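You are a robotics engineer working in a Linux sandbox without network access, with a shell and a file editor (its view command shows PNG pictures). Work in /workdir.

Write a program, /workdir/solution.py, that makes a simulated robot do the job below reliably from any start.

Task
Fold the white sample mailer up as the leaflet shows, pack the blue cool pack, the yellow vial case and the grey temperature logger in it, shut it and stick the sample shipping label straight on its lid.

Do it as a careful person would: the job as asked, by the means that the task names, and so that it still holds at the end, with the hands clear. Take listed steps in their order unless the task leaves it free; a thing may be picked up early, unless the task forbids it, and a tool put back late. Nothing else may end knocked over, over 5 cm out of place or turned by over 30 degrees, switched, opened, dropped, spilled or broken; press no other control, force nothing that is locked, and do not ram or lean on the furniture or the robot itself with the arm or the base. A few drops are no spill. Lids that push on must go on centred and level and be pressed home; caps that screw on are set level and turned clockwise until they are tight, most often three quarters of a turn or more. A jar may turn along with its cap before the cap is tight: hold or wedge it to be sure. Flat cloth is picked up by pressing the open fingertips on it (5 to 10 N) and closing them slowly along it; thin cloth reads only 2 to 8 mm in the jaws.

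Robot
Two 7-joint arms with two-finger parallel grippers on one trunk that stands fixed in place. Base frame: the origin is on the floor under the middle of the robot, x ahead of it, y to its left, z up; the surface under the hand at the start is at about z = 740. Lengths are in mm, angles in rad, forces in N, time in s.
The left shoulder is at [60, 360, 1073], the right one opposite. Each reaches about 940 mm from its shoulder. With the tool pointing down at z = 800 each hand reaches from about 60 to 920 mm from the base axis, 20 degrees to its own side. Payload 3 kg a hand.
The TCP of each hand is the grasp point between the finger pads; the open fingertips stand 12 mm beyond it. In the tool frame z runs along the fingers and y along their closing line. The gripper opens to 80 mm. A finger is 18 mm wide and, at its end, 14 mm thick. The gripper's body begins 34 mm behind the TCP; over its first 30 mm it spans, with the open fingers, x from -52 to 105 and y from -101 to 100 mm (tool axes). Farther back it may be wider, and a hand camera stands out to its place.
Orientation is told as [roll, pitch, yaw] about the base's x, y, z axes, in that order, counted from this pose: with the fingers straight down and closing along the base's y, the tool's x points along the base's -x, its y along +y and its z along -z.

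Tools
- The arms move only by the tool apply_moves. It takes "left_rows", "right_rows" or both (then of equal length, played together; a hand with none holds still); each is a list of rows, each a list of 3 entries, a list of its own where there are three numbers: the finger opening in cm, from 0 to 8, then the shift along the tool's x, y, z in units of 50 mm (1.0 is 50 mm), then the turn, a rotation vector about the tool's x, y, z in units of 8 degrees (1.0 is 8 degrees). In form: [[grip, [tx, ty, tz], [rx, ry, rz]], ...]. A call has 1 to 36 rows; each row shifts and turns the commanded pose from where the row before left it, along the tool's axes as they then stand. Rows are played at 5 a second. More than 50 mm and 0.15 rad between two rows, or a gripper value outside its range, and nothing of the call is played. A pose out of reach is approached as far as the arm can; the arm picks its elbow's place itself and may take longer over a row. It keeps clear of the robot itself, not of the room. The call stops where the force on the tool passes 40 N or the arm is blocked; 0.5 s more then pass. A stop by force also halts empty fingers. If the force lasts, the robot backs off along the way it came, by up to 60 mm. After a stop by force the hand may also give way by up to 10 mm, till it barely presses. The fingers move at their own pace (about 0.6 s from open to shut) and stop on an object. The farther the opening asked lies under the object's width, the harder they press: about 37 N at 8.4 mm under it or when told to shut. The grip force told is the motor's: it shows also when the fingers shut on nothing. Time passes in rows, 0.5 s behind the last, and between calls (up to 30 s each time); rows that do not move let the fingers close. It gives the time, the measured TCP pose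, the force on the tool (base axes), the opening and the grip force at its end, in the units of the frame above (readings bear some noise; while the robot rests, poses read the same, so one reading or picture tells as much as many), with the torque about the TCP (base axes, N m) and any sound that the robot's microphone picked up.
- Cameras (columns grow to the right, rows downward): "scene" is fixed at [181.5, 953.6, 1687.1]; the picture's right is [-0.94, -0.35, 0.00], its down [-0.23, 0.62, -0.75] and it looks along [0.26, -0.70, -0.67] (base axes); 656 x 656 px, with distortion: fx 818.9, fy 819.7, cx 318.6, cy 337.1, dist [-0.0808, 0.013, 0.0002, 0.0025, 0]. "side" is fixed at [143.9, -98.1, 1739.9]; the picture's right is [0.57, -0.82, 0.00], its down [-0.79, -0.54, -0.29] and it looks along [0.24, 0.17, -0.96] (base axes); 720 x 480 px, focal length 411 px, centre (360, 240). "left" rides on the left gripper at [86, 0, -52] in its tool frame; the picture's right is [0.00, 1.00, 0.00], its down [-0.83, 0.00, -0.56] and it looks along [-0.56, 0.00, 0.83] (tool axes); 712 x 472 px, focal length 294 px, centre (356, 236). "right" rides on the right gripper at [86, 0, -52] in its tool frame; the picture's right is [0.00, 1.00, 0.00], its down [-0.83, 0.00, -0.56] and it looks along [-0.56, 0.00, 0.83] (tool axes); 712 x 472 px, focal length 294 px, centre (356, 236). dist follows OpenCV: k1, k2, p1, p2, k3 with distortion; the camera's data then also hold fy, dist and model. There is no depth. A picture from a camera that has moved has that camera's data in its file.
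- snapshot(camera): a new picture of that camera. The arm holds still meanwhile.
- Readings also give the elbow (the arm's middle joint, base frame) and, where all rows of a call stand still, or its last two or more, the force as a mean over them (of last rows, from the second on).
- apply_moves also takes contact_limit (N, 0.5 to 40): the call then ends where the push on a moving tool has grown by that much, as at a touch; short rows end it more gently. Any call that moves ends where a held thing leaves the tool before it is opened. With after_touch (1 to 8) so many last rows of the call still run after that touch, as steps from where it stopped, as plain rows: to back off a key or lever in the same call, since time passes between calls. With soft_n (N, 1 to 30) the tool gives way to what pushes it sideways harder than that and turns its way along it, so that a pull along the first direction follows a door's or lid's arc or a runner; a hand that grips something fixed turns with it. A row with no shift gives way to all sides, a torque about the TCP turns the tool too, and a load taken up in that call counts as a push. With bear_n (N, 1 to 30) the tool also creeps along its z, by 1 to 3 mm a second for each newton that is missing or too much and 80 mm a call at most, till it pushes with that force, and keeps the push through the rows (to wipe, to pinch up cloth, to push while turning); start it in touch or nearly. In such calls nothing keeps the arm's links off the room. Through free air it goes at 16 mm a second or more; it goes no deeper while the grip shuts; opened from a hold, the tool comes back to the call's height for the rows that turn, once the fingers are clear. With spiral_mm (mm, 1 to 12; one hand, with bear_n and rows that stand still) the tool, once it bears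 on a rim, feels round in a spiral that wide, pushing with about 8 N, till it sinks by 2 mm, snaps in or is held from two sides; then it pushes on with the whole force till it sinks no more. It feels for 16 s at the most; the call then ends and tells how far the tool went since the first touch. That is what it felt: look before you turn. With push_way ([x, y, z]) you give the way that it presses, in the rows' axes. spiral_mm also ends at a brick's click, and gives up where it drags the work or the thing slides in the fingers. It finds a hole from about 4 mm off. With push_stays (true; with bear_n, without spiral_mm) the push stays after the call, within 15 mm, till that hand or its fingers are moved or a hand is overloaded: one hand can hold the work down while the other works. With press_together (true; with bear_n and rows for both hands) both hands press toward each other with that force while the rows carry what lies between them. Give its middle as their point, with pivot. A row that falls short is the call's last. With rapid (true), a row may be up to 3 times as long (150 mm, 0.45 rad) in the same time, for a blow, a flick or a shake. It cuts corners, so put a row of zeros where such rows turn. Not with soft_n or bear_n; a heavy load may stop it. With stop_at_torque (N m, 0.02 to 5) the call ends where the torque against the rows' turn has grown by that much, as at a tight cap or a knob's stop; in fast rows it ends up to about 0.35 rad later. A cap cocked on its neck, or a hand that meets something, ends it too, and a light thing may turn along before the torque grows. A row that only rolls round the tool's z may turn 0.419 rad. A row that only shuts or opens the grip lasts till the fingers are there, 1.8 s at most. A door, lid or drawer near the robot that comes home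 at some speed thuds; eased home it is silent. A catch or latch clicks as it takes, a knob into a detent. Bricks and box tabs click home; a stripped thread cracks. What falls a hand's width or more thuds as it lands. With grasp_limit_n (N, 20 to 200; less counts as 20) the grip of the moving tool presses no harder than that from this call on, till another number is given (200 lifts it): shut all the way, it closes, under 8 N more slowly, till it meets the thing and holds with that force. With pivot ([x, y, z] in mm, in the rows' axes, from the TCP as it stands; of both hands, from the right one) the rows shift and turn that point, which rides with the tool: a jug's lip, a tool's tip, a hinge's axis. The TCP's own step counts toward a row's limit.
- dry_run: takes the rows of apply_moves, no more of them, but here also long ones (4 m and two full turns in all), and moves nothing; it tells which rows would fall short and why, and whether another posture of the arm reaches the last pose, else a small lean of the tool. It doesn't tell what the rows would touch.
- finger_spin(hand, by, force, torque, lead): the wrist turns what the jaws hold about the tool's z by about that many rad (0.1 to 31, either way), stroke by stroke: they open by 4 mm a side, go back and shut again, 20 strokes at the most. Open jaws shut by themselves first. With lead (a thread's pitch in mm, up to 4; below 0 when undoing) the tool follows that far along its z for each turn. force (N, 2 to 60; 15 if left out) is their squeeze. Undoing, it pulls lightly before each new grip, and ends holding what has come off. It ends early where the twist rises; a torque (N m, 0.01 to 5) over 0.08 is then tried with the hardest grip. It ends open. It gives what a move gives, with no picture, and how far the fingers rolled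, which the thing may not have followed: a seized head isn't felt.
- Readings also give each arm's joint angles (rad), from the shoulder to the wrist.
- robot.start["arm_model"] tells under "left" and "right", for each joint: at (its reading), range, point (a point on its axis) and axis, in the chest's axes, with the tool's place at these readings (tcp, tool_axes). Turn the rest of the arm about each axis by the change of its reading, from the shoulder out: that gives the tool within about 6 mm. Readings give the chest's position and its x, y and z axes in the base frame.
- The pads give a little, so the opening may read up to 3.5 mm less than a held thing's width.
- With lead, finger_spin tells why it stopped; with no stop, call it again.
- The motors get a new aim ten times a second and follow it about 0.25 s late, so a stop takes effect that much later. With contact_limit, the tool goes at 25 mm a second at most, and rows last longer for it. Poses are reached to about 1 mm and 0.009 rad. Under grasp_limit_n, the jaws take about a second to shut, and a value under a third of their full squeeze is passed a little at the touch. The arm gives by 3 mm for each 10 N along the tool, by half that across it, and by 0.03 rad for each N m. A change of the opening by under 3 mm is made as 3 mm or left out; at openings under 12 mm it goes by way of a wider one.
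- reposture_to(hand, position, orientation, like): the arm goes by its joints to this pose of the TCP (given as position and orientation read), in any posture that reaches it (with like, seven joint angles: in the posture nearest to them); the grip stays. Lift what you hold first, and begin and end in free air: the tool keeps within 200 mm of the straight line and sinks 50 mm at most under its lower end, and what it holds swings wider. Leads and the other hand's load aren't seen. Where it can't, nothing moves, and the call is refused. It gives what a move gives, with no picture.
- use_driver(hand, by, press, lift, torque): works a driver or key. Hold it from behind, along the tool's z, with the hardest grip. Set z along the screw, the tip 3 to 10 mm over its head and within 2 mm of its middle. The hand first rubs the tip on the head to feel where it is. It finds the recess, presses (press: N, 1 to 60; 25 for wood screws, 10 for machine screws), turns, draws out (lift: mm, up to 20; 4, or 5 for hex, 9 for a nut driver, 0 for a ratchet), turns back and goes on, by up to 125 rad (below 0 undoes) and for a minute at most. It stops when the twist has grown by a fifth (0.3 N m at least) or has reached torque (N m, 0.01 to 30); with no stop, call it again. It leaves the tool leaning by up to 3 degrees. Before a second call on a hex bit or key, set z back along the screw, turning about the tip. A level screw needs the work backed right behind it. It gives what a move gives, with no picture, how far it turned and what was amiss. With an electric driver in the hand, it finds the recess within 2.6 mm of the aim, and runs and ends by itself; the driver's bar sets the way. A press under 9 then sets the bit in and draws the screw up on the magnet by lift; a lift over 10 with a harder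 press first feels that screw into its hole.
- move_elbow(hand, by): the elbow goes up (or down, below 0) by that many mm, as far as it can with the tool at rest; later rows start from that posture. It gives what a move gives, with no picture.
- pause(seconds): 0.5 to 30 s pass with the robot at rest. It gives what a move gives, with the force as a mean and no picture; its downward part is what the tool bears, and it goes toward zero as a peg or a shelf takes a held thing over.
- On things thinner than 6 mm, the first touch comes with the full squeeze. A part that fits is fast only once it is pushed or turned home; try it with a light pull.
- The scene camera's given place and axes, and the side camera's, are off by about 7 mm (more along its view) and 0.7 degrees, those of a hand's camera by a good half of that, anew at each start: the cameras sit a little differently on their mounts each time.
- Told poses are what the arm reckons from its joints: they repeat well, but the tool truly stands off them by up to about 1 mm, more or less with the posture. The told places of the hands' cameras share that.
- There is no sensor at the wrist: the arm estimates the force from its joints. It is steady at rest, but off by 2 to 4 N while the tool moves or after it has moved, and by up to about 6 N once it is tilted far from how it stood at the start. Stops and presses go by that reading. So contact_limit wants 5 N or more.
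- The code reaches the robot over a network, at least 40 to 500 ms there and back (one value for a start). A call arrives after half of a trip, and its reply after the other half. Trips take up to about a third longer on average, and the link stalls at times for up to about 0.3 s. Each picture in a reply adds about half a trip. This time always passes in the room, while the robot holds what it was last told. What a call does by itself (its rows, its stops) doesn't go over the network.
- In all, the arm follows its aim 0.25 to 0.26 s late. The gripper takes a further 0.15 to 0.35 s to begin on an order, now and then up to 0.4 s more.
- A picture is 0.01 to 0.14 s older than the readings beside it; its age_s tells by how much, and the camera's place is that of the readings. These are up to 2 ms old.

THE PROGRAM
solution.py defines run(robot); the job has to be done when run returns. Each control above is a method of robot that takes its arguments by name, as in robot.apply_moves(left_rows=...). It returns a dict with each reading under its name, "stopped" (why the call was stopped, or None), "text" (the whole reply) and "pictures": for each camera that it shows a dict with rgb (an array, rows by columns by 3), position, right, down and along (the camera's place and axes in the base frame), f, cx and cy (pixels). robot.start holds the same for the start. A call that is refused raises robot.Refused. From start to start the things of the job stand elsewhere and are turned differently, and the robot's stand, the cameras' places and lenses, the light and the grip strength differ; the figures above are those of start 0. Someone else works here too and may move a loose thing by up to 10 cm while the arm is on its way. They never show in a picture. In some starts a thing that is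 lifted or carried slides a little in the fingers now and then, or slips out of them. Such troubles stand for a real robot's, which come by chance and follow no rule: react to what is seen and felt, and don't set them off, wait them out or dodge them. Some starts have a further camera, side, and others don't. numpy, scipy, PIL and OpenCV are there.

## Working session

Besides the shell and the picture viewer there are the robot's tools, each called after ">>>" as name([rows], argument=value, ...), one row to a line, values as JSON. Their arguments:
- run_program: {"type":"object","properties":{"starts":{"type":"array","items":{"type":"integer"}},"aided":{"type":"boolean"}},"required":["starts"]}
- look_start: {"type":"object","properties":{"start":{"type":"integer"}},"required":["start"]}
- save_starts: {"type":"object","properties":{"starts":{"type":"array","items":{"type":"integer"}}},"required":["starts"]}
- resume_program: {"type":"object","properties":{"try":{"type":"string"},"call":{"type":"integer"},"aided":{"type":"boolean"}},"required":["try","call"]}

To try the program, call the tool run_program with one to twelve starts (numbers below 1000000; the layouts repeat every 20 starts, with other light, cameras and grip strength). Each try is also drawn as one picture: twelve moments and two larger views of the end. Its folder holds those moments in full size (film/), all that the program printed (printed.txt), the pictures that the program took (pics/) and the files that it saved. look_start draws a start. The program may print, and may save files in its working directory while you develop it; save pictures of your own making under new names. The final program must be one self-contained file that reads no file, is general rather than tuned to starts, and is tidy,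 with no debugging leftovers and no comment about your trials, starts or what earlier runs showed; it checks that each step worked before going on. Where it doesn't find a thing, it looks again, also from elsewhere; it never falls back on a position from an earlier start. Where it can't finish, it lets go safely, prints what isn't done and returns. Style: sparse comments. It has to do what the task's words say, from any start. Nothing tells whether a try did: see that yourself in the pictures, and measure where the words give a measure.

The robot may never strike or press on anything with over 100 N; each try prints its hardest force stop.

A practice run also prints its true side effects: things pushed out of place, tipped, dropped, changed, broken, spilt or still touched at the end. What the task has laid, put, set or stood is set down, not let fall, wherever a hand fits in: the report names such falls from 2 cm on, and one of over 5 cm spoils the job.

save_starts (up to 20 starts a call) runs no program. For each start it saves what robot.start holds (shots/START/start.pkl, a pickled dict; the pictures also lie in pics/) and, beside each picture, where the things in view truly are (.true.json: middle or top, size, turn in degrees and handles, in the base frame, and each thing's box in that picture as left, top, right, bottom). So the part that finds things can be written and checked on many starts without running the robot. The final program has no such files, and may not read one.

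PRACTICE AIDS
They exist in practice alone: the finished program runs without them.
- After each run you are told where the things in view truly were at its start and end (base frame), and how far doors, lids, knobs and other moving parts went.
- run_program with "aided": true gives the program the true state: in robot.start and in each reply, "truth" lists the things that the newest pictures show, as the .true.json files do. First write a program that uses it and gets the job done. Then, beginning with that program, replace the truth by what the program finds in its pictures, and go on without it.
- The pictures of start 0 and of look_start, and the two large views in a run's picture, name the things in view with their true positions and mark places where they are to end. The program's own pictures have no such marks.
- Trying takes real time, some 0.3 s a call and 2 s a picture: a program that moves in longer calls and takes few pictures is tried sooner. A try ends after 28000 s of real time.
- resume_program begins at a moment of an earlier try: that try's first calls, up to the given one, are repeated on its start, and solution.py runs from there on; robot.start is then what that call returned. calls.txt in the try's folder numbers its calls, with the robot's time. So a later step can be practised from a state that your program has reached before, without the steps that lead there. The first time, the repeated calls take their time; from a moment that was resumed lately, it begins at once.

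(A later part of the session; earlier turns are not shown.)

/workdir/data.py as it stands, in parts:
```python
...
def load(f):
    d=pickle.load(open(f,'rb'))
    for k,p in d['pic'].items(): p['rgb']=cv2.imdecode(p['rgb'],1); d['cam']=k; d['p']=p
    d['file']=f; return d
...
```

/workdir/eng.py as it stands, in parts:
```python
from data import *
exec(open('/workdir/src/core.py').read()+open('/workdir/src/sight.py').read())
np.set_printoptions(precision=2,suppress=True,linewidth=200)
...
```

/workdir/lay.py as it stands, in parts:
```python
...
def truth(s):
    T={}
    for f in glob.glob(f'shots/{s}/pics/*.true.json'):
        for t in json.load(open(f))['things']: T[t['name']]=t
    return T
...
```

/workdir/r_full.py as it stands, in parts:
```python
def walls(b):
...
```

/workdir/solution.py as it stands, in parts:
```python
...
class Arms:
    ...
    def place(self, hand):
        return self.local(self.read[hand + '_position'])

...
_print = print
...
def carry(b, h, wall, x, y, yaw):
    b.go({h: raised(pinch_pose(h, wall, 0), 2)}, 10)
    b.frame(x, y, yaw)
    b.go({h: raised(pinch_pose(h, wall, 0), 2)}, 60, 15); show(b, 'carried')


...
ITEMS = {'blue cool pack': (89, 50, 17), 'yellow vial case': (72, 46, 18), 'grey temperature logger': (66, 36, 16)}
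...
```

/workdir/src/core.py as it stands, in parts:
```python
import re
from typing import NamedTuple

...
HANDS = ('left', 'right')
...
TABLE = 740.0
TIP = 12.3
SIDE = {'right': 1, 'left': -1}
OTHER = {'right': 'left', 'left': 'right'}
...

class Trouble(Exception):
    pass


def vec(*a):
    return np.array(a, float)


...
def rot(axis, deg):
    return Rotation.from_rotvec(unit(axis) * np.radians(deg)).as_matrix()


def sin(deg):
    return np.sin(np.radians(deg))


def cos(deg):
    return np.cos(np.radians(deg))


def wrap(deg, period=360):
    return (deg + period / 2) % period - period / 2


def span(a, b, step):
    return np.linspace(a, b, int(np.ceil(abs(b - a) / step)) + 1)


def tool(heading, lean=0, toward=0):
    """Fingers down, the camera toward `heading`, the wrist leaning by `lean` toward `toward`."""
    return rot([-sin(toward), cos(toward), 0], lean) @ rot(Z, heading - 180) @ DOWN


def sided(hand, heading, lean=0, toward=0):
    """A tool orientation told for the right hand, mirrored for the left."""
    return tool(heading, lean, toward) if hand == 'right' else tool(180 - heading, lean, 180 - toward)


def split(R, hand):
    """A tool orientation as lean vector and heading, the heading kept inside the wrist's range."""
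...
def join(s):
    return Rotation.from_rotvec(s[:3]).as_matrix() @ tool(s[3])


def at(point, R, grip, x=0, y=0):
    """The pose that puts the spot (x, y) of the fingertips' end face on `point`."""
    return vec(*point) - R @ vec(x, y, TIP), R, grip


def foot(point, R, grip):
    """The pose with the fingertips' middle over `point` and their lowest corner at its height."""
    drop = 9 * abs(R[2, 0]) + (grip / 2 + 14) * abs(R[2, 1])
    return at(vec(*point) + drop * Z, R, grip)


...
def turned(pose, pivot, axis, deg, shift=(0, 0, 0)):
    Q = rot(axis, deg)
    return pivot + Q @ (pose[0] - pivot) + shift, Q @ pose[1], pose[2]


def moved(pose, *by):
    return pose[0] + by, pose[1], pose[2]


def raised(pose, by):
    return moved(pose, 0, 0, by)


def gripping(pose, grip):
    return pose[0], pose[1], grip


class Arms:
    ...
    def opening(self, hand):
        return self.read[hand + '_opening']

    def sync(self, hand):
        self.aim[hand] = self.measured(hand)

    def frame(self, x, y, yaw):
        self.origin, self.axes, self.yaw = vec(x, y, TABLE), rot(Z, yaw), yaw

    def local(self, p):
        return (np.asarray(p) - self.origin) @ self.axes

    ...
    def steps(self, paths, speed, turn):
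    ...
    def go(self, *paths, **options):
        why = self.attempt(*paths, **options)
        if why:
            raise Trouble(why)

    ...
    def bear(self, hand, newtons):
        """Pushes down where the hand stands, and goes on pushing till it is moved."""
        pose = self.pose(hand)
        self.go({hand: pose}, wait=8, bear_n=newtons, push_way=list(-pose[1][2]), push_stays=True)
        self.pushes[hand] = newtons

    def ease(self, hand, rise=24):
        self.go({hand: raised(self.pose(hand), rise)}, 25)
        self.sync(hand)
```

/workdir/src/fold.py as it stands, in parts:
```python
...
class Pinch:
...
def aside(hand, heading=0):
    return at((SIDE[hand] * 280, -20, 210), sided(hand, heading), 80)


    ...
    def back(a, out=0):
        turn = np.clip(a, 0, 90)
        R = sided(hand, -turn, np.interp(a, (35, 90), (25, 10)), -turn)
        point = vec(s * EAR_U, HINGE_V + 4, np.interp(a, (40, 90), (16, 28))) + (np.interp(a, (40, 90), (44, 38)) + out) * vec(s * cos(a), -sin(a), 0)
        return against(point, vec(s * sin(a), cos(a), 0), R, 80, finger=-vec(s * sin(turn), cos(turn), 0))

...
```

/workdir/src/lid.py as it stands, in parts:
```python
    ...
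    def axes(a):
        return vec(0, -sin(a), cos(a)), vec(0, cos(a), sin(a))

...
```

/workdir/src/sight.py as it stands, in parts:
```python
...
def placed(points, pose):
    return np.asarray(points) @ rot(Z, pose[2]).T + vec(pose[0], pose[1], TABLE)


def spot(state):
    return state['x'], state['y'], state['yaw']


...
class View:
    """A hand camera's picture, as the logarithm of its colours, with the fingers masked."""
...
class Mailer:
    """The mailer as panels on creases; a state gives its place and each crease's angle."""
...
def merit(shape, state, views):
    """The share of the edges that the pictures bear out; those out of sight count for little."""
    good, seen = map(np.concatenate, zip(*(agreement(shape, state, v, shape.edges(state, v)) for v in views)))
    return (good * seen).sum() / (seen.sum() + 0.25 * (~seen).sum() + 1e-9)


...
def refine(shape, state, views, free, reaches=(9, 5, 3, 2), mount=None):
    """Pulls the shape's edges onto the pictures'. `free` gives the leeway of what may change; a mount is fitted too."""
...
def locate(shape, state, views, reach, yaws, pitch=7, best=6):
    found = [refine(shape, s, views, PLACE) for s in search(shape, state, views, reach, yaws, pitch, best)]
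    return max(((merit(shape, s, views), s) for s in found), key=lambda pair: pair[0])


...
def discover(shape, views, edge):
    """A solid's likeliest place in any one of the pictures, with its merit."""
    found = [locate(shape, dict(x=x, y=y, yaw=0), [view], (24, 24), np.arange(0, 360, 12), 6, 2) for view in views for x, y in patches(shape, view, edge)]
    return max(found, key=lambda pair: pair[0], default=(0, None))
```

View /workdir/v/a.png

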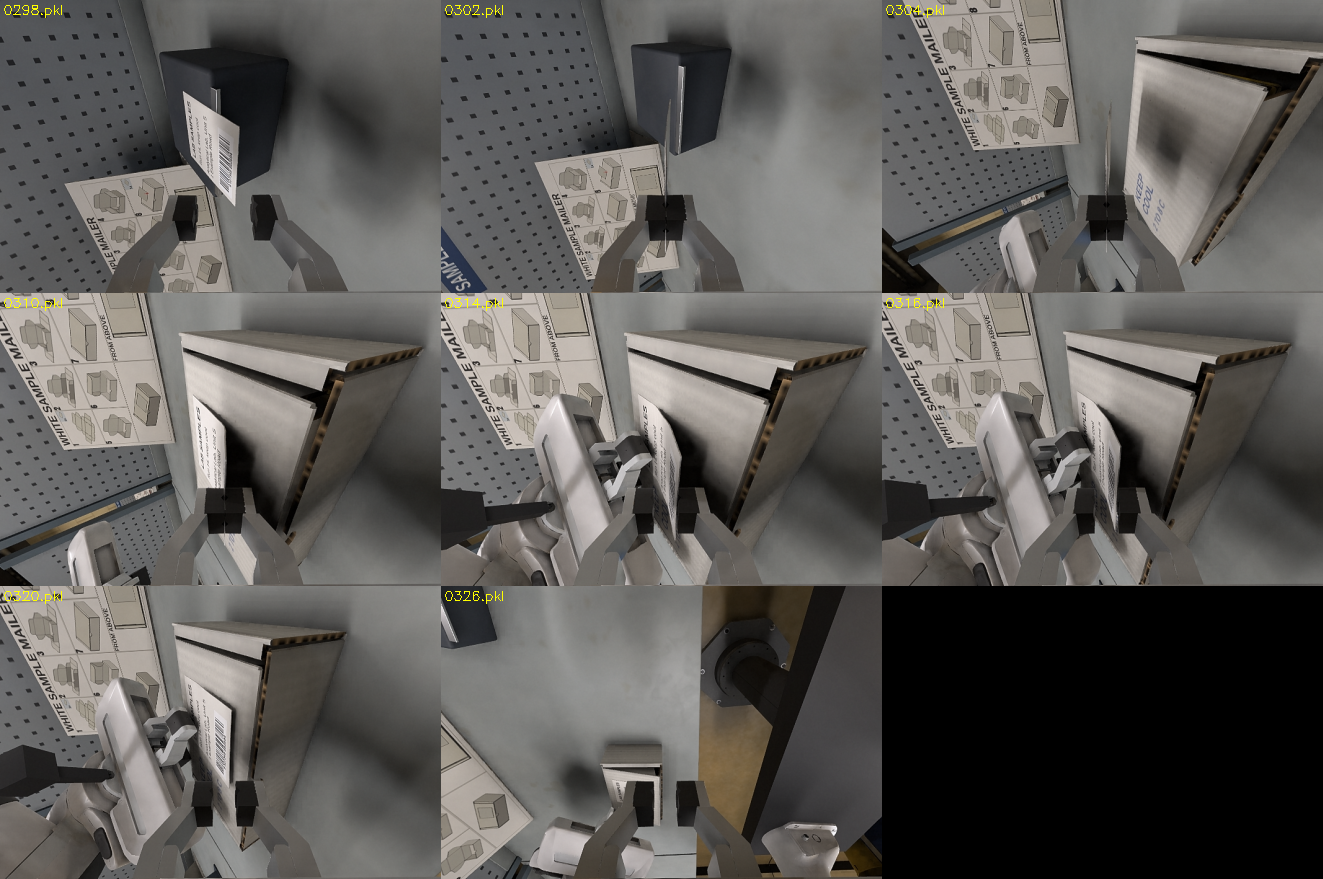

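```bash
cd /workdir; cat > src/cell.py <<'E'


MAILER = Mailer()
VANTAGES = [(x, y, heading) for heading in (0, -70) for x, y in ((600, 270), (460, 420), (440, 150), (640, 120))]


class Cell(Arms):
    """The arms, and what their cameras have shown of the bench."""

    def __init__(self, robot):
        super().__init__(robot)
        self.mount = {h: np.zeros(6) for h in HANDS}
        self.box = {'x': 520, 'y': 0, 'yaw': -90, **dict.fromkeys(MAILER.crease, 0)}
        self.places, self.locked, self.packed = {}, set(), set()
        self.edge = self.leaflet = self.feeder = self.start = self.home = None
        self.labelled = False

    def snap(self, hand):
        return View(self.robot.snapshot(camera=hand)['pictures'][hand], hand, self.opening(hand), self.mount)

    def travel(self, poses, height):
        """Up to a height, and on from there to each hand's pose."""
        up = {h: raised(self.pose(h), max(0, height - self.pose(h)[0][2])) for h in poses}
        self.go({h: [up[h], poses[h]] for h in poses})

    def overview(self, x=520, y=390, heading=0):
        self.frame(x, 0, -90)
        self.travel({h: at((SIDE[h] * y, 0, 300), sided(h, heading, 8, 180), 80) for h in HANDS}, 300)
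        return [self.snap(h) for h in HANDS]

    def seek(self, what, finder, views, enough):
        """Runs a finder on the pictures, and on new ones from other vantages till it is sure enough."""
        for vantage in [None] + VANTAGES:
            worth, state = finder(self.overview(*vantage) if vantage else views)
            if worth > enough:
                return state
        raise GiveUp(f'the {what} is nowhere to be seen')

    def survey(self):
        """Finds the blank, calibrates the hand cameras on it, and finds all else."""
        views = self.overview()
        self.box = self.seek('mailer', lambda views: locate(MAILER, self.box, views, (230, 260), np.arange(0, 360, 6), 14), views, 0.4)
        middle = placed(70 * Y, spot(self.box))
        for hand in HANDS:
            self.frame(*middle[:2], -90)
            for a in (45, -45, -135):
                self.go({hand: at((SIDE[hand] * 70 * cos(a), 70 * sin(a), 220), sided(hand, a), 80)})
                views.append(self.snap(hand))
            self.go({hand: at((SIDE[hand] * 330, -60, 300), sided(hand, 0), 80)})
        self.box = refine(MAILER, self.box, views, PLACE, (12, 9, 5, 3, 2, 2), self.mount)
        if min(merit(MAILER, self.box, [view]) for view in views[2:]) < 0.55:
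            self.mount = {h: np.zeros(6) for h in HANDS}
            raise Trouble('the pictures of the blank disagree')
        self.edge = self.seek('bench edge', lambda views: locate(BENCH, dict(x=380, y=0, yaw=-90), views, (190, 0), (-3, 0, 3), 4), views[:2], 0.4)['x']
        behind = dict(x=self.edge + 450, y=0, yaw=-90)
        self.leaflet = self.seek('leaflet', lambda views: locate(LEAFLET, behind, views, (120, 300), range(-8, 9, 4), 10), views, 0.33)
        self.feeder = self.seek('label', lambda views: discover(FEEDER, views, self.edge), views, 0.55)
        for name in ITEMS:
            self.find(name, views)

    def find(self, name, views):
        self.places[name] = self.seek(name, lambda views: discover(ITEMS[name], views, self.edge), views, 0.72)

    def look(self, *creases):
        """Looks at the mailer from both sides, measures its place and these creases, and works in its frame."""
        self.frame(*spot(self.box))
        if abs(wrap(self.yaw + 90)) > 35:
            self.frame(*placed(40 * Y, spot(self.box))[:2], -90)
        self.travel({h: at((SIDE[h] * 135, -50, 200), sided(h, -35, 20, -35), 80) for h in HANDS}, 200)
        self.box = self.measure([self.snap(h) for h in HANDS], creases)
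        self.frame(*spot(self.box))

    def glance(self, hand):
        """Makes sure on the way down that the mailer still lies where it did."""
        self.sync(hand)
        self.snap(hand)

    def retreat(self):
        """Lets go of the card and draws both hands back."""
        for hand in HANDS:
            p, R, grip = self.pose(hand)
            if p[2] < 200:
                grip = max(grip, min(self.opening(hand) + 16, 80))
                self.attempt({hand: (p, R, grip)}, wait=3)
                self.attempt({hand: [(p + 12 * Z * (p[2] > 0), R, grip), (p + 12 * Z - 60 * R[:, 2], R, grip)]}, 40)
                self.attempt({hand: raised(self.pose(hand), max(0, 220 - self.pose(hand)[0][2]))}, 100)
E
cat > src/plan.py <<'E'


class Block(NamedTuple):
    middle: np.ndarray
    axes: np.ndarray
    half: np.ndarray


def block(place, *ranges, lean=0):
    low, high = vec(*ranges).T
    return Block(placed(rot(X, lean) @ (low + high) / 2, place), rot(Z, place[2]) @ rot(X, lean), (high - low) / 2)


def cloud(*boxes):
    return np.vstack([np.stack(np.meshgrid(*[span(a, b, 13) for a, b in ranges]), -1).reshape(-1, 3) for ranges in boxes])


def room(points, blocks):
    """The least distance from the points to the blocks, below zero if they overlap."""
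    gaps = [np.abs((points - b.middle) @ b.axes) - b.half for b in blocks]
    return min((np.linalg.norm(np.maximum(d, 0), axis=1) + np.minimum(d.max(1), 0)).min() for d in gaps)


PALM = cloud(((-30, 30), (-101, 101), (-112, -34)), ((-52, -30), (-16, 16), (-79, -45)),
             ((30, 106), (-12, 12), (-80, -50)), ((-60, 60), (-60, 60), (-250, -112)))
BLANK = [((-217, 217), (-58, 58), (0, 3)), ((-143, 143), (-114, 217), (0, 3)), ((-78, 78), (217, 276), (0, 3))]
STANDING = ((-135, 135), (-60, 100), (0, 225))


def hand_room(pose, place, blocks):
    p, R, grip = pose
    fingers = cloud(*[((-9, 9), (s * grip / 2, s * (grip / 2 + 15)), (-34, TIP)) for s in (-1, 1)])
    return room(placed(p + np.vstack([PALM, fingers]) @ R.T, place), blocks)


def fixtures(cell):
    feeder = spot(cell.feeder)
    return [block(feeder, (-60, 60), (-17, 102), (0, 76)), block(feeder, (-36, 36), (-41, 0), (70, 80)),
            block(spot(cell.leaflet), (-215, 215), (-3, 40), (0, 300), lean=-26.6)]


def loose(cell, but=None):
    return [block(spot(place), *ITEMS[name].ranges) for name, place in cell.places.items() if name != but and name not in cell.packed]


def choose_places(cell):
    """Where the blank is to hang over the edge and where the box is to stand, with room for the hands beside the feeder."""
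    near = cell.edge + 82
    far = max(near, min(cell.edge + 165, 530))
    feeder = placed(cloud(FEEDER.ranges, ((-35, 35), (-40, 0), (75, 75))), spot(cell.feeder))
    for y in range(-20, 300, 5):
        cell.start, cell.home = (near, y, -90), (far, y, -90)
        sweeps = [block(cell.start, (0, 303), (-60, 45), (0, 90)), block(cell.start, (0, 235), (-120, 280), (0, 90)),
                  block(cell.home, (0, 372), (-42, 26), (0, 90)), block(cell.home, (0, 302), (-120, 230), (0, 90))]
        if room(feeder, sweeps) > 12:
            return


def route(cell):
    """The stages that slide the blank to its start: the notch that the right hand takes, and the places passed."""
    (x, y, yaw), stages, blocks = spot(cell.box), [], fixtures(cell)
    while True:
        turn, options = wrap(cell.start[2] - yaw), []
        for su, sv in ((1, 1), (1, -1), (-1, 1), (-1, -1)):
            skew = wrap(yaw + np.degrees(np.arctan2(-58.5 * sv, -143 * su)) - 90)
            part = np.clip(skew + turn, -70, 70) - skew
            if abs(skew) > 74:
                continue
            a, b = (max(cell.start[0], cell.edge + 22 + 154 * abs(sin(s))) for s in (skew, skew + part))
            places = [(x + (a - x) * t, y + (cell.start[1] - y) * t, yaw) for t in (0, 0.5)]
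            places += [(a + (b - a) * t, cell.start[1], yaw + part * t) for t in span(0, 1, 8 / max(abs(part), 8))]
            cost, headings = 5 * abs(turn - part) + 0.2 * abs(skew), {}
            for hand, s in SIDE.items():
                def trouble(heading):
                    gap = min(hand_room(notch((s * su, s * sv), heading, 6, 0), place, blocks) for place in places[::2])
                    return 10 * max(0, 20 - gap) + max(30, abs(wrap(yaw + part / 2 + heading - 180 - 30 * s)))
                headings[hand] = min((0, 90, 180, 270), key=trouble)
                cost += trouble(headings[hand])
            options.append((cost, (su, sv), headings, places))
        stages.append(min(options, key=lambda option: option[0])[1:])
        x, y, yaw = stages[-1][-1][-1]
        if abs(wrap(cell.start[2] - yaw)) < 1 or len(stages) > 3:
            return stages


def notch(corner, heading, out, z):
    """Shut fingers in the notch between an ear and a side wall, their lowest corner against the card."""
    su, sv = corner
    R = tool(heading, 12, np.degrees(np.arctan2(-sv, -su)))
    x, y, _ = np.sign(R.T @ vec(-su, -sv, 0))
    return at((su * (143 + out), sv * (58.5 + out), z), R, 0, 9 * x, 14 * y)


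def slide_blank(cell):
    """Cages the flat blank between two opposite notches and slides it through one stage."""
    corner, headings, places = route(cell)[0]

    def cage(out, z):
        return {h: notch(s * vec(*corner), headings[h], out, z) for h, s in SIDE.items()}

    def shifted(pose, x, y, yaw):
        return turned(pose, 0 * Z, Z, yaw - cell.yaw, cell.local((x, y, TABLE)))

    cell.go({h: [cage(25, 200)[h], cage(6, 110)[h]] for h in HANDS})
    for hand in HANDS:
        cell.glance(hand)
    cell.go(cage(6, 6), 120)
    cell.go(cage(6, -2.5), 6)
    cell.go(cage(0, -1.5), 10)
    cell.box.update(zip(('x', 'y', 'yaw'), places[-1]))
    cell.go({h: [shifted(pose, *place) for place in places[1:]] for h, pose in cage(0, -1.5).items()}, 40, 12)
    cell.frame(*places[-1])
    cell.go(cage(5, 0), 20)
    cell.go(cage(5, 150))


def work_area(cell):
    """What the blank and the fingers will sweep at the height of the items."""
    passed = [place for *_, places in route(cell) for place in places]
    return [block(cell.start, (-232, 232), (-120, 330), (0, 25)), block(cell.start, (0, 295), (-20, 20), (0, 25)),
            *[block(place, *ranges) for place in passed for ranges in BLANK + [((-185, 185), (-100, 100), (0, 25))]]]
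E
cat > src/pack.py <<'E'


AHEAD = 14
SLOTS = {'cool pack': (-1, -16), 'vial case': (1, 24), 'logger': (0, 4)}


class Grasp(NamedTuple):
    cost: float
    hand: str
    pose: tuple
    width: float


def backed(pose, by):
    return pose[0] - by * pose[1][:, 2], pose[1], pose[2]


def strain(hand, x, y, heading):
    """How far a hand at this place and heading is from being at ease."""
    distance = np.hypot(x - 60, y + 360 * SIDE[hand])
    return max(0, distance - 650) + max(0, 300 - distance) + max(0, abs(wrap(heading - 180 - 30 * SIDE[hand])) - 60) + 0.2 * max(0, SIDE[hand] * y)


def grasps(name, place, blocks, plain):
    """The ways to take an item that keep clear of the blocks, best first; the plain ones suit packing."""
    length, width, _ = np.ptp(ITEMS[name].ranges, axis=1)
    ways = [(heading, 0, AHEAD, width) for heading in (0, 180)]
    if not plain:
        for lean in (0, 14, 25, -15, -30, -42):
            ways += [(heading, lean, ahead, width) for heading in (0, 180) for ahead in (AHEAD, 0)]
            ways += [(heading, lean, 0, length) for heading in (90, 270) if length < 73]
    found = []
    for heading, lean, ahead, across in ways:
        pose = foot((ahead * cos(heading), ahead * sin(heading), 7 - abs(lean) / 10), tool(heading, lean, heading), min(80, across + 24))
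        gap = min(hand_room(backed(pose, by), place, blocks) for by in (0, 45))
        cost = 6 * max(0, 20 - gap) + abs(lean) + 40 * (across > width)
        found += [Grasp(cost + strain(hand, *place[:2], place[2] + heading), hand, pose, across) for hand in HANDS if gap > 4]
    return sorted(found, key=lambda grasp: grasp.cost)


def take(cell, name, grasp):
    """Looks at an item from close by and grips it; the work frame is then the item's."""
    hand, pose, before = grasp.hand, grasp.pose, cell.places[name]
    cell.frame(*spot(before))
    cell.travel({hand: raised(backed(pose, 100), 130)}, 240)
    cell.go({hand: gripping(backed(pose, 100), 80)})
    cell.sync(hand)
    worth, now = locate(ITEMS[name], before, [cell.snap(hand)], (15, 15), (-8, 0, 8), 5)
    if worth < 0.6 or np.hypot(now['x'] - before['x'], now['y'] - before['y']) > 12:
        raise Trouble(f'the {name} is not where it was')
    cell.places[name] = now
    cell.frame(*spot(now))
    cell.go({hand: backed(pose, 35)}, 120)
    cell.go({hand: pose}, 50)
    cell.go({hand: gripping(pose, 0)}, wait=4, grasp_limit_n=25)
    if abs(cell.opening(hand) + 1 - grasp.width) > 5:
        raise Trouble(f'the fingers missed the {name}')


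def bring(cell, grasp, path, speed):
    cell.go({grasp.hand: [gripping(pose, 0) for pose in path]}, speed, loaded=True)
    if cell.opening(grasp.hand) < grasp.width - 8:
        raise Trouble('the item slipped out of the fingers')


def clear_of_box(cell, grasp):
    other = OTHER[grasp.hand]
    cell.frame(*spot(cell.box)[:2], -90)
    cell.travel({other: at((SIDE[other] * 330, -40, 260), sided(other, -90), 80)}, 240)


def around(cell, name):
    """What a hand that goes for an item has to keep clear of."""
    return fixtures(cell) + loose(cell, name) + ([block(spot(cell.box), *STANDING)] if cell.locked else [])


def suits(cell, name, place, area):
    """Whether an item at this place is out of the way, and can later be taken for packing."""
    others = fixtures(cell) + loose(cell, name)
    points = placed(cloud(ITEMS[name].ranges), place)
    return room(points, area) > 8 and room(points, others) > 0 and any(
        grasp.cost < 140 for grasp in grasps(name, place, others + [block(cell.home, *STANDING)], True))


def set_aside(cell, name, area):
    """Moves an item to the nearest spot that suits it."""
    x, y, yaw = spot(cell.places[name])
    blocks, shape = around(cell, name), cloud(ITEMS[name].ranges)
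    spots = [(a, b, yaw) for a in np.arange(cell.edge + 65, cell.edge + 400, 20) for b in np.arange(-480, 521, 20)]
    spots.sort(key=lambda p: np.hypot(p[0] - x, p[1] - y) + 2 * max(0, abs(p[1]) - 420))
    good = (p for p in spots if room(placed(shape, p), area + blocks) > 24 and suits(cell, name, p, area))
    for goal in islice(good, 12):
        for grasp in grasps(name, (x, y, yaw), blocks, False)[:8]:
            cell.frame(x, y, yaw)
            there = moved(grasp.pose, *cell.local((*goal[:2], TABLE)))
            if hand_room(grasp.pose, goal, blocks) < 10:
                continue
            if not cell.reaches(grasp.hand, [raised(grasp.pose, 200), grasp.pose, raised(there, 80), there]):
                continue
            between = [(x + (goal[0] - x) * t, y + (goal[1] - y) * t, yaw) for t in span(0, 1, 0.1)]
            low = all(min(hand_room(raised(grasp.pose, 26), p, blocks), room(placed(shape + 26 * Z, p), blocks)) > 4 for p in between)
            clear_of_box(cell, grasp)
            take(cell, name, grasp)
            there, lift = moved(grasp.pose, *cell.local((*goal[:2], TABLE))), 28 if low else 85
            bring(cell, grasp, [raised(grasp.pose, lift), raised(there, lift), raised(there, 8)], 100)
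            cell.places[name].update(x=goal[0], y=goal[1])
            cell.attempt({grasp.hand: gripping(there, 0)}, 20, contact_limit=12)
            cell.go({grasp.hand: gripping(cell.pose(grasp.hand), grasp.pose[2])}, wait=3)
            cell.go({grasp.hand: [backed(there, 45), raised(backed(there, 45), 170)]})
            return
    raise GiveUp(f'there is no way to move the {name}')


def in_the_way(cell):
    area = work_area(cell)
    return [name for name, place in cell.places.items() if not suits(cell, name, spot(place), area)]


def clear_bench(cell):
    for _ in ITEMS:
        names = in_the_way(cell)
        if names:
            free = lambda name: min((g.cost for g in grasps(name, spot(cell.places[name]), around(cell, name), False)), default=np.inf)
            set_aside(cell, min(names, key=free), work_area(cell))


def pack(cell, name):
    """Lays an item across the floor; those at the sides go in tilted, so that the hand clears the walls."""
    side, u = SLOTS[name]
    cell.frame(*spot(cell.places[name]))
    usable = (g for g in grasps(name, spot(cell.places[name]), around(cell, name), True) if cell.reaches(g.hand, [raised(g.pose, 200), g.pose]))
    grasp = next(usable, None)
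    if grasp is None:
        set_aside(cell, name, [block(spot(cell.box), *STANDING)])
        return pack(cell, name)
    hand, width = grasp.hand, grasp.width + 1.5
    clear_of_box(cell, grasp)
    take(cell, name, grasp)
    bring(cell, grasp, [raised(grasp.pose, 80)], 80)
    cell.frame(*spot(cell.box))
    if side:
        edge = vec(u, 0, 4.5)
        down = turned(at(edge + (side * width / 2, -AHEAD, 7), tool(-90), 0), edge, -side * Y, 19)
    else:
        down = at((u, -AHEAD, 22.5), tool(-90), 0)
    over = moved(down, -side * 10, -10, 92 - down[0][2] + TIP)
    out = cell.pose(hand)[0][0]
    bring(cell, grasp, [at((np.sign(out) * max(abs(out), 260), -40, 90), tool(-90), 0), (over[0] - 10 * Y, tool(-90), 0), over], 120)
    bring(cell, grasp, [moved(down, -side * 6, 0, 15)], 60)
    cell.attempt({hand: down}, 20, contact_limit=12)
    cell.go({hand: gripping(cell.pose(hand), width + 7)}, wait=3)
    cell.go({hand: gripping(over, width + 7)}, 60)
    cell.go({hand: at((0, -15, 125), tool(-90), 80)})
    cell.snap(hand)
    cell.packed.add(name)
    cell.go({hand: at((SIDE[hand] * 60, -70, 200), tool(-90), 80)})
E
cat > src/label.py <<'E'


LABEL_U, LID_TOP = 20, 61
SLANT = tool(0, 58, -90)


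def label_pose(u, v, z, grip=0):
    return at((u, v, z), SLANT, grip)


def peel_label(cell):
    """Pinches the label's free end and draws it off the feeder."""
    cell.frame(*spot(cell.box))
    cell.travel({'left': aside('left', -90)}, 200)
    cell.frame(*spot(cell.feeder))
    cell.travel({'right': at((0, -20, 190), tool(-90), 80)}, 200)
    cell.sync('right')
    worth, cell.feeder = locate(FEEDER, cell.feeder, [cell.snap('right')], (105, 105), range(-30, 31, 6))
    if worth < 0.55:
        raise GiveUp('the label is no longer on its feeder')
    cell.frame(*spot(cell.feeder))
    cell.go({'right': [at((0, -70, 210), tool(0), 30), label_pose(0, -70, 130, 30), label_pose(0, -55, 95, 30)]})
    cell.sync('right')
    cell.go({'right': label_pose(0, -27, 79, 30)}, 40)
    cell.go({'right': label_pose(0, -27, 83)}, wait=4, grasp_limit_n=25)
    cell.go({'right': [label_pose(0, -40, 90), label_pose(0, -86, 125), label_pose(0, -95, 150)]}, 40, loaded=True)


def stick_label(cell):
    def laying(v, z, grip=0):
        return label_pose(LABEL_U, v, LID_TOP + z, grip)

    def pinning(u, z):
        return foot((u, 26, z), tool(-30, 55, 150), 0)

    peel_label(cell)
    cell.frame(*spot(cell.box))
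    cell.go({'right': label_pose(160, -22, 135), 'left': at((60, 10, 235), tool(180), 80)}, 100, loaded=True)
    cell.snap('left')
    cell.go({'left': [at((-120, 10, 235), tool(180), 0), pinning(-150, 150)], 'right': [cell.pose('right'), laying(-22, 80)]}, 120, loaded=True)
    cell.go({'right': [laying(*p) for p in ((-19, 45), (-20, 38), (-23, 28), (-25, 20), (-26, 15))]}, 30, loaded=True)
    cell.go({'left': [pinning(-30, 90), pinning(LABEL_U, 72)]}, 100)
    cell.go({'left': pinning(LABEL_U, LID_TOP + 1)}, 12)
    cell.bear('left', 9)
    cell.go({'right': laying(-26, 18, 12)}, wait=3)
    cell.attempt({'right': [laying(v, z, 12) for v, z in ((-32, 19), (-42, 19), (-60, 22))]}, 20)
    cell.go({'right': [laying(-80, 60, 12), at((200, -40, 200), tool(0), 0)]}, 100)
    cell.ease('left')
    cell.go({'left': [pinning(-100, 150), aside('left', -90)]})
    cell.labelled = True
    for v in (12, -8, -28, 30):
        for grip in (0, 36):
            cell.go({'right': at((LABEL_U, v, LID_TOP + 8), tool(-90), grip)}, 120, wait=2)
            cell.go({'right': at((LABEL_U, v, LID_TOP - 4), tool(-90), grip)}, 15, wait=2)
            cell.go({'right': at((LABEL_U, v, LID_TOP + 8), tool(-90), grip)}, 40)
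E
cat > src/job.py <<'E'


EAR_REST = 68


class Step(NamedTuple):
    name: str
    act: Callable
    done: Callable
    creases: tuple = ()
    at_home: bool = True


def off(cell, place, mm, degrees):
    x, y, yaw = spot(cell.box)
    return np.hypot(x - place[0], y - place[1]) > mm or abs(wrap(yaw - place[2])) > degrees


def place_blank(cell):
    clear_bench(cell)
    cell.look()
    slide_blank(cell)


def job():
    def past(**angles):
        return lambda cell: all(cell.box[name.replace('_', ' ')] > angle for name, angle in angles.items())

    yield Step('placing the blank', place_blank, lambda cell: not off(cell, cell.start, 5, 2.5) and not in_the_way(cell), (), False)
    yield Step('folding the front wall', fold_front, past(front=65), ('front',), False)
    yield Step('creasing the back wall', lift_back, past(back=22), ('front', 'back'), False)
    yield Step('folding the back wall', fold_back, past(back=58), ('back', 'lid', 'tuck'), False)
    for hand in HANDS:
        ears = f'{hand} back ear', f'{hand} front ear'
        yield Step(f'folding the {hand} ears', partial(fold_ears, hand=hand), past(**dict.fromkeys(ears, EAR_REST)), ('front', 'back', *ears))
    for hand in HANDS[::-1]:
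        side = f'{hand} wall', f'{hand} top', f'{hand} inner'
        yield Step(f'creasing the {hand} wall', partial(crease_side, hand=hand), past(**{side[0]: 15}), ('front', 'back', side[0]))
        yield Step(f'locking the {hand} wall', partial(roll_side, hand=hand), lambda cell, hand=hand: hand in cell.locked, ('front', 'back', *side))
    for name in ITEMS:
        yield Step(f'packing the {name}', partial(pack, name=name), lambda cell, name=name: name in cell.packed)
    yield Step('folding the right wing', fold_right_wing, past(right_wing=85), ('lid', 'right wing'))
    yield Step('folding the left wing and the tuck flap', fold_left_wing_and_tuck, past(left_wing=85, tuck=40), ('lid', 'left wing', 'tuck'))
    yield Step('shutting the lid', shut_lid, past(lid=86), ('lid',))
    yield Step('sticking the label on', stick_label, lambda cell: cell.labelled, ('lid',), False)


def achieve(cell, step):
    for attempt in range(TRIES):
        if step.done(cell):
            return
        try:
            if step.at_home and off(cell, cell.home, 20, 7):
                carry(cell, cell.home)
                cell.look('front')
            step.act(cell)
        except Trouble as why:
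            print(f'{step.name}: {why}')
            cell.retreat()
        cell.look(*step.creases)
    if not step.done(cell):
        raise GiveUp(f'it failed {TRIES} times')


TRIES = 4
E
sed -i 's/^import re$/import re\nfrom functools import partial\nfrom itertools import islice/; s/from typing import NamedTuple/from typing import Callable, NamedTuple/; s/^class Trouble(Exception):\n    pass//' src/core.py
python3 - <<'E'
s=open('/workdir/src/core.py').read()
s=s.replace('''class Trouble(Exception):
    pass
''','''class Trouble(Exception):
    """A step went wrong in a way that another try may mend."""


class GiveUp(Exception):
    """The job can't be finished."""
''')
open('/workdir/src/core.py','w').write(s)
E
cat > src/dev.py <<'E'


# ---- development only ----
import sys as _sys, time as _time, pickle as _pickle, traceback as _tb
np.set_printoptions(precision=1, suppress=True, linewidth=200)
_log = open('log.txt', 'w'); _sf = open('states.pkl', 'wb'); RESUME = None; STOP = None; STUB = True; _print = print
def print(*a):
    _log.write(' '.join(str(x) for x in a) + '\n'); _log.flush()
TN = {'front': 'front wall', 'back': 'back wall', 'lid': 'lid', 'tuck': 'tuck flap'}
for _h in HANDS:
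    TN.update({f'{_h} {a}': f'{_h} {b}' for a, b in (('front ear', 'front ear'), ('back ear', 'back ear'), ('wall', 'outer wall'), ('top', 'wall top'), ('inner', 'inner wall'), ('wing', 'lid wing'))})
IN = {'cool pack': 'blue cool pack', 'vial case': 'yellow vial case', 'logger': 'grey temperature logger', 'label': 'sample shipping label'}
KEEP = 'aim grip pushes origin axes yaw mount box places locked packed edge leaflet feeder start home labelled clicks'.split()
def _stack():
    f = _sys._getframe(); o = []
    while f: o.append((f.f_code.co_name, f.f_lineno)); f = f.f_back
    return [x for x in o if x[0] not in ('_stack', 'call', 'go', 'attempt', 'show', 'snap', '<listcomp>', 'travel', 'bring', '<dictcomp>', '<genexpr>')]
class Spy:
    def __init__(s, robot):
        s.r = robot; s.start = robot.start; s.Refused = robot.Refused; s.T = {}; s.n = 0; s.upd(s.start); s.last = s.start; s.step = 'survey'
    def upd(s, st):
        s.fresh = set()
        for t in st.get('truth', []):
            n = t['name'].replace('white sample mailer ', ''); s.T[n] = t; s.fresh.add(n)
    def __getattr__(s, name):
        def call(**kw):
            c = s.cell; st = getattr(s.r, name)(**kw); s.n += 1
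            if name == 'dry_run':
                if 'short by' in st['text']: print('  dry', s.n, ' '.join(st['text'].split())[:150])
                return st
            s.upd(st)
            if 'clock' in st: s.last = st
            if name == 'snapshot':
                _pickle.dump(dict(pic={k: {**v, 'rgb': cv2.imencode('.png', v['rgb'])[1]} for k, v in st['pictures'].items()}, truth=s.T, fresh=s.fresh, stack=[x[0] for x in _stack()], step=s.step, mount=c.mount, box=c.box, locked=c.locked, frame=(*c.origin[:2], c.yaw), read={k: v for k, v in s.last.items() if k.startswith(HANDS)}), open(f'shot{s.n:04d}.pkl', 'wb'))
                return st
            txt = [l for l in st['text'].split('\n') if l and not l.startswith(('clock', 'left_', 'right_', 'chest', 'left joints allow', 'right joints allow', 'stops so far'))]
            if txt: print('  !', s.n, ' / '.join(t.replace('(the readings are from after the stop); the commanded pose is now the measured one', '').replace('out of reach, approached as far as the arm can', 'OOR')[:200] for t in txt))
            show(c, [h for h in HANDS if h + '_rows' in kw])
            return st
        return call
def show(c, hands):
    s = c.robot; o = f"[{s.n} t={s.last['clock']:.0f} %s:%d]" % _stack()[0]
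    for h in HANDS:
        p, F = c.local(s.last[h + '_position']), c.axes.T @ s.last[h + '_force']
        if h in hands or np.linalg.norm(F) > 6:
            o += f" {h[0]}{p} e{p - c.pose(h)[0]} F{F.round().astype(int)} g{s.last[h + '_opening']:.0f}"
    m = s.T.get('white sample mailer')
    if m: o += f" | box {c.local(m['centre'])} y{wrap(m['yaw'] - c.yaw):.1f} t{m['tilt']} "
    ab = lambda n: ''.join(w[0] for w in n.split())
    print(o + ' '.join(f"{ab(n)}={t['now']:.0f}" for n, t in sorted(s.T.items()) if 'now' in t and n in s.fresh and abs(t['now']) > 0.9))
def true_box(c):
    T = c.robot.T; m = T['white sample mailer']
    return dict(x=m['centre'][0], y=m['centre'][1], yaw=m['yaw'], **{n: T[t]['now'] if t in T else 0 for n, t in TN.items()})
def stub(c, views, creases):
    box = true_box(c); print('  = box', vec(*spot(box)), ' '.join(f'{n}={box[n]:.0f}' for n in creases)); return box
def things(c, tag):
    T = c.robot.T
    if T: print('  #', tag, *[f"{n}: {c.local(T[t]['centre'])} y{wrap(T[t]['yaw'] - c.yaw):.0f} t{T[t]['tilt']}" for n, t in IN.items() if t in T])
def run(robot):
    if STUB: Cell.measure = stub
    spy = Spy(robot); cell = spy.cell = Cell(spy); steps = list(job())
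    try:
        if RESUME:
            state = _pickle.loads(RESUME); cell.__dict__.update(state['cell']); spy.n = state['n']; spy.T = {**state['T'], **spy.T}; steps = steps[state['k']:]
        else:
            cell.survey(); choose_places(cell)
            print('SURVEY', cell.edge, vec(*spot(cell.box)), 'start', vec(*cell.start), 'home', vec(*cell.home), 'mount', *cell.mount.values())
        for step in steps:
            k = [s.name for s in job()].index(step.name); spy.step = step.name
            if k == STOP: break
            _pickle.dump(dict(k=k, n=spy.n, T=spy.T, cell={a: getattr(cell, a) for a in KEEP}), _sf); _sf.flush()
            print(f'STEP {k} {step.name} call {spy.n}'); achieve(cell, step)
            if 'pack' in step.name or 'label' in step.name or k == 0: things(cell, 'after')
        print('DONE'); _print('DONE')
    except (Trouble, GiveUp) as e: print('GIVEUP', spy.step, e); _print('GIVEUP', spy.step, e)
    except Exception: print(_tb.format_exc()); _print(_tb.format_exc()[-600:])
E
cat > mk.sh <<'E'
cd /workdir; cat src/{core,sight,cell,plan,fold,pack,lid,label,job,dev}.py > solution.py; [ -n "$1" ] && echo "$1" >> solution.py; python3 -m py_compile solution.py
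E
cat > res.py <<'E'
import sys,pickle,glob
f=open(glob.glob(f'runs/{sys.argv[1]}*')[0]+'/states.pkl','rb')
while True:
    s=pickle.load(f)
    if s['k']==int(sys.argv[2]): break
open('solution.py','a').write(f'\nRESUME={pickle.dumps(s)!r}\n'); print('resume at call',s['n'])
E
bash mk.sh; cat > t5.py <<'E'
# offline planner check on all layouts
import sys,time,os
from lay import truth
src=open('solution.py').read().split('# ---- development only')[0]; exec(src)
np.set_printoptions(precision=0,suppress=True,linewidth=200)
edges=[300,450,350,450,400,300,400,250,400,400,300,350,250,350,300,400,400,300,400,350]
IN={'cool pack':'blue cool pack','vial case':'yellow vial case','logger':'grey temperature logger'}
tp=lambda t: dict(x=t['centre'][0],y=t['centre'][1],yaw=t['yaw'])
class R0: start={'left_position':[450,200,950],'right_position':[450,-200,950],'left_orientation':[0,0,0],'right_orientation':[0,0,0],'left_opening':80,'right_opening':80}
class C(Cell):
    def reaches(s,h,p): return True
    def attempt(s,*a,**k): pass
def take(cell,name,g):
    cell.frame(*spot(cell.places[name])); cell.note=f"{name[:4]} {g.hand[0]} c{g.cost:.0f} w{g.width:.0f} lean{np.degrees(np.arccos(-g.pose[1][2,2])):.0f} {vec(*spot(cell.places[name]))[:2]}"
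def bring(cell,g,path,v): print('     ',cell.note,'->',(cell.origin+cell.axes@(path[1][0]-g.pose[0]))[:2],'lift',round(path[0][0][2]-g.pose[0][2]))
for s in eval(sys.argv[1]):
    T=truth(s); c=C(R0); c.edge=edges[s]; c.box.update(tp(T['white sample mailer'])); c.feeder=tp(T['sample shipping label']); c.leaflet=dict(x=c.edge+(476 if s==16 else 450),y=0,yaw=-90)
    c.places={n:tp(T[t]) for n,t in IN.items()}; t0=time.time(); choose_places(c)
    print(s,vec(*c.start),vec(*c.home),[(k,list(h.values()),vec(*p[-1])) for k,h,p in route(c)],in_the_way(c))
    try: clear_bench(c)
    except GiveUp as e: print('   GIVEUP',e)
    if in_the_way(c) or time.time()-t0>6: print('    left',in_the_way(c),f'{time.time()-t0:.0f}s')
E
python3 t5.py "range(20)"
```

```text
0 [382. 110. -90.] [465. 110. -90.] [((-1, 1), [0, 0], array([467., 110., 182.])), ((1, 1), [0, 270], array([382., 110., 270.]))] ['cool pack', 'vial case']
      cool l c0 w48 lean0 [446. 342.] -> [445. 400.] lift 28
      vial l c0 w45 lean0 [625. 240.] -> [625. 400.] lift 28
1 [532. -15. -90.] [532. -15. -90.] [((1, -1), [270, 270], array([532., -15., -90.]))] ['vial case']
      vial l c23 w45 lean0 [710. 187.] -> [655. 300.] lift 28
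2 [432.  45. -90.] [515.  45. -90.] [((1, 1), [270, 270], array([432.,  45., -90.]))] ['cool pack']
      cool l c0 w48 lean0 [681. 200.] -> [695. 340.] lift 28
3 [532.  60. -90.] [532.  60. -90.] [((1, -1), [270, 270], array([532.,  60., -90.]))] ['cool pack', 'vial case']
      cool l c20 w48 lean0 [537. 258.] -> [535. 380.] lift 28
      vial l c77 w45 lean0 [781. 265.] -> [775. 360.] lift 28
4 [482. 180. -90.] [530. 180. -90.] [((1, -1), [270, 270], array([482., 180., -90.]))] ['cool pack', 'vial case', 'logger']
      cool l c0 w48 lean0 [521. 375.] -> [525. 500.] lift 28
      vial l c14 w45 lean0 [676. 420.] -> [685. 480.] lift 28
      logg r c150 w65 lean25 [ 626. -238.] -> [ 625. -300.] lift 28
5 [382.  60. -90.] [465.  60. -90.] [((1, -1), [270, 270], array([382.,  60., -90.]))] ['cool pack', 'vial case']
      vial l c0 w45 lean0 [599. 146.] -> [605. 360.] lift 28
      cool l c2 w48 lean0 [373. 233.] -> [365. 360.] lift 28
6 [482.   5. -90.] [530.   5. -90.] [((1, -1), [270, 270], array([482.,   5., -90.]))] ['cool pack', 'vial case', 'logger']
      cool l c0 w48 lean0 [547. 238.] -> [545. 320.] lift 28
      logg r c40 w65 lean0 [ 585. -486.] -> [ 525. -420.] lift 28
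      vial l c103 w45 lean0 [758.  78.] -> [765. 300.] lift 28
7 [332.  75. -90.] [415.  75. -90.] [((1, -1), [270, 270], array([332.,  75., -90.]))] ['cool pack', 'vial case', 'logger']
      cool l c11 w48 lean0 [331. 261.] -> [335. 380.] lift 28
      vial l c40 w71 lean0 [623. 226.] -> [615. 380.] lift 28
      logg r c40 w65 lean0 [ 459. -360.] -> [ 455. -380.] lift 28
8 [482.  20. -90.] [530.  20. -90.] [((1, 1), [270, 270], array([482.,  20., -90.]))] ['cool pack', 'vial case', 'logger']
      cool l c0 w48 lean0 [605. 255.] -> [605. 340.] lift 28
      logg r c54 w65 lean14 [ 578. -400.] -> [ 525. -400.] lift 28
      vial l c64 w45 lean0 [743. 270.] -> [745. 320.] lift 28
9 [482.  50. -90.] [530.  50. -90.] [((1, 1), [270, 270], array([482.,  50., -90.]))] ['vial case']
      vial l c45 w45 lean0 [709. 121.] -> [705. 360.] lift 28
10 [382. 110. -90.] [465. 110. -90.] [((1, -1), [270, 270], array([382., 110., -90.]))] ['cool pack', 'vial case']
      cool l c0 w48 lean0 [489. 347.] -> [485. 400.] lift 28
      vial l c0 w45 lean0 [658. 286.] -> [665. 420.] lift 28
11 [432.  20. -90.] [515.  20. -90.] [((1, 1), [270, 270], array([432.,  20., -90.]))] ['cool pack', 'vial case']
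      cool l c0 w48 lean0 [453. 276.] -> [455. 320.] lift 28
      vial l c5 w45 lean0 [680. 150.] -> [675. 320.] lift 28
12 [332. 130. -90.] [415. 130. -90.] [((1, -1), [270, 270], array([332., 130., -90.]))] ['cool pack', 'vial case']
      vial l c13 w45 lean0 [517. 300.] -> [515. 440.] lift 28
      cool l c19 w48 lean0 [393. 365.] -> [395. 440.] lift 28
13 [432.  60. -90.] [515.  60. -90.] [((1, 1), [0, 270], array([432.,  60., -90.]))] ['cool pack', 'vial case']
      vial l c0 w45 lean0 [452. 208.] -> [435. 360.] lift 28
      cool l c44 w48 lean0 [530. 316.] -> [555. 380.] lift 28
14 [382.  45. -90.] [465.  45. -90.] [((1, -1), [270, 270], array([382.,  45., -90.]))] ['cool pack', 'vial case']
      cool l c0 w48 lean0 [487. 257.] -> [485. 340.] lift 28
      vial l c16 w45 lean0 [668. 120.] -> [665. 360.] lift 28
15 [482.  70. -90.] [530.  70. -90.] [((1, 1), [270, 270], array([482.,  70., -90.]))] ['cool pack', 'vial case']
      cool l c0 w48 lean0 [492. 252.] -> [485. 360.] lift 28
      vial l c76 w45 lean0 [753. 144.] -> [745. 360.] lift 28
16 [482. -20. -90.] [530. -20. -90.] [((-1, 1), [90, 0], array([567., -20., 182.])), ((1, 1), [0, 270], array([482., -20., 270.]))] ['cool pack', 'vial case', 'logger']
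      cool l c0 w48 lean0 [537. 243.] -> [545. 300.] lift 28
      logg r c40 w65 lean0 [ 517. -356.] -> [ 505. -380.] lift 28
      vial l c202 w71 lean0 [817.  65.] -> [785. 280.] lift 28
17 [382. 100. -90.] [465. 100. -90.] [((1, 1), [270, 270], array([382., 100., -90.]))] ['cool pack', 'vial case']
      cool l c0 w48 lean0 [693. 344.] -> [685. 420.] lift 28
      vial l c0 w45 lean0 [604. 224.] -> [585. 400.] lift 28
18 [482. 120. -90.] [530. 120. -90.] [((1, -1), [270, 270], array([482., 120., -90.]))] ['cool pack', 'vial case']
      vial l c0 w45 lean0 [685. 307.] -> [685. 420.] lift 28
      cool l c13 w48 lean0 [498. 329.] -> [505. 440.] lift 28
19 [432.   0. -90.] [515.   0. -90.] [((1, 1), [270, 270], array([432.,   0., -90.]))] ['cool pack', 'vial case']
      cool l c0 w48 lean0 [451. 214.] -> [455. 300.] lift 28
      vial l c0 w45 lean0 [619. 245.] -> [615. 300.] lift 28
```

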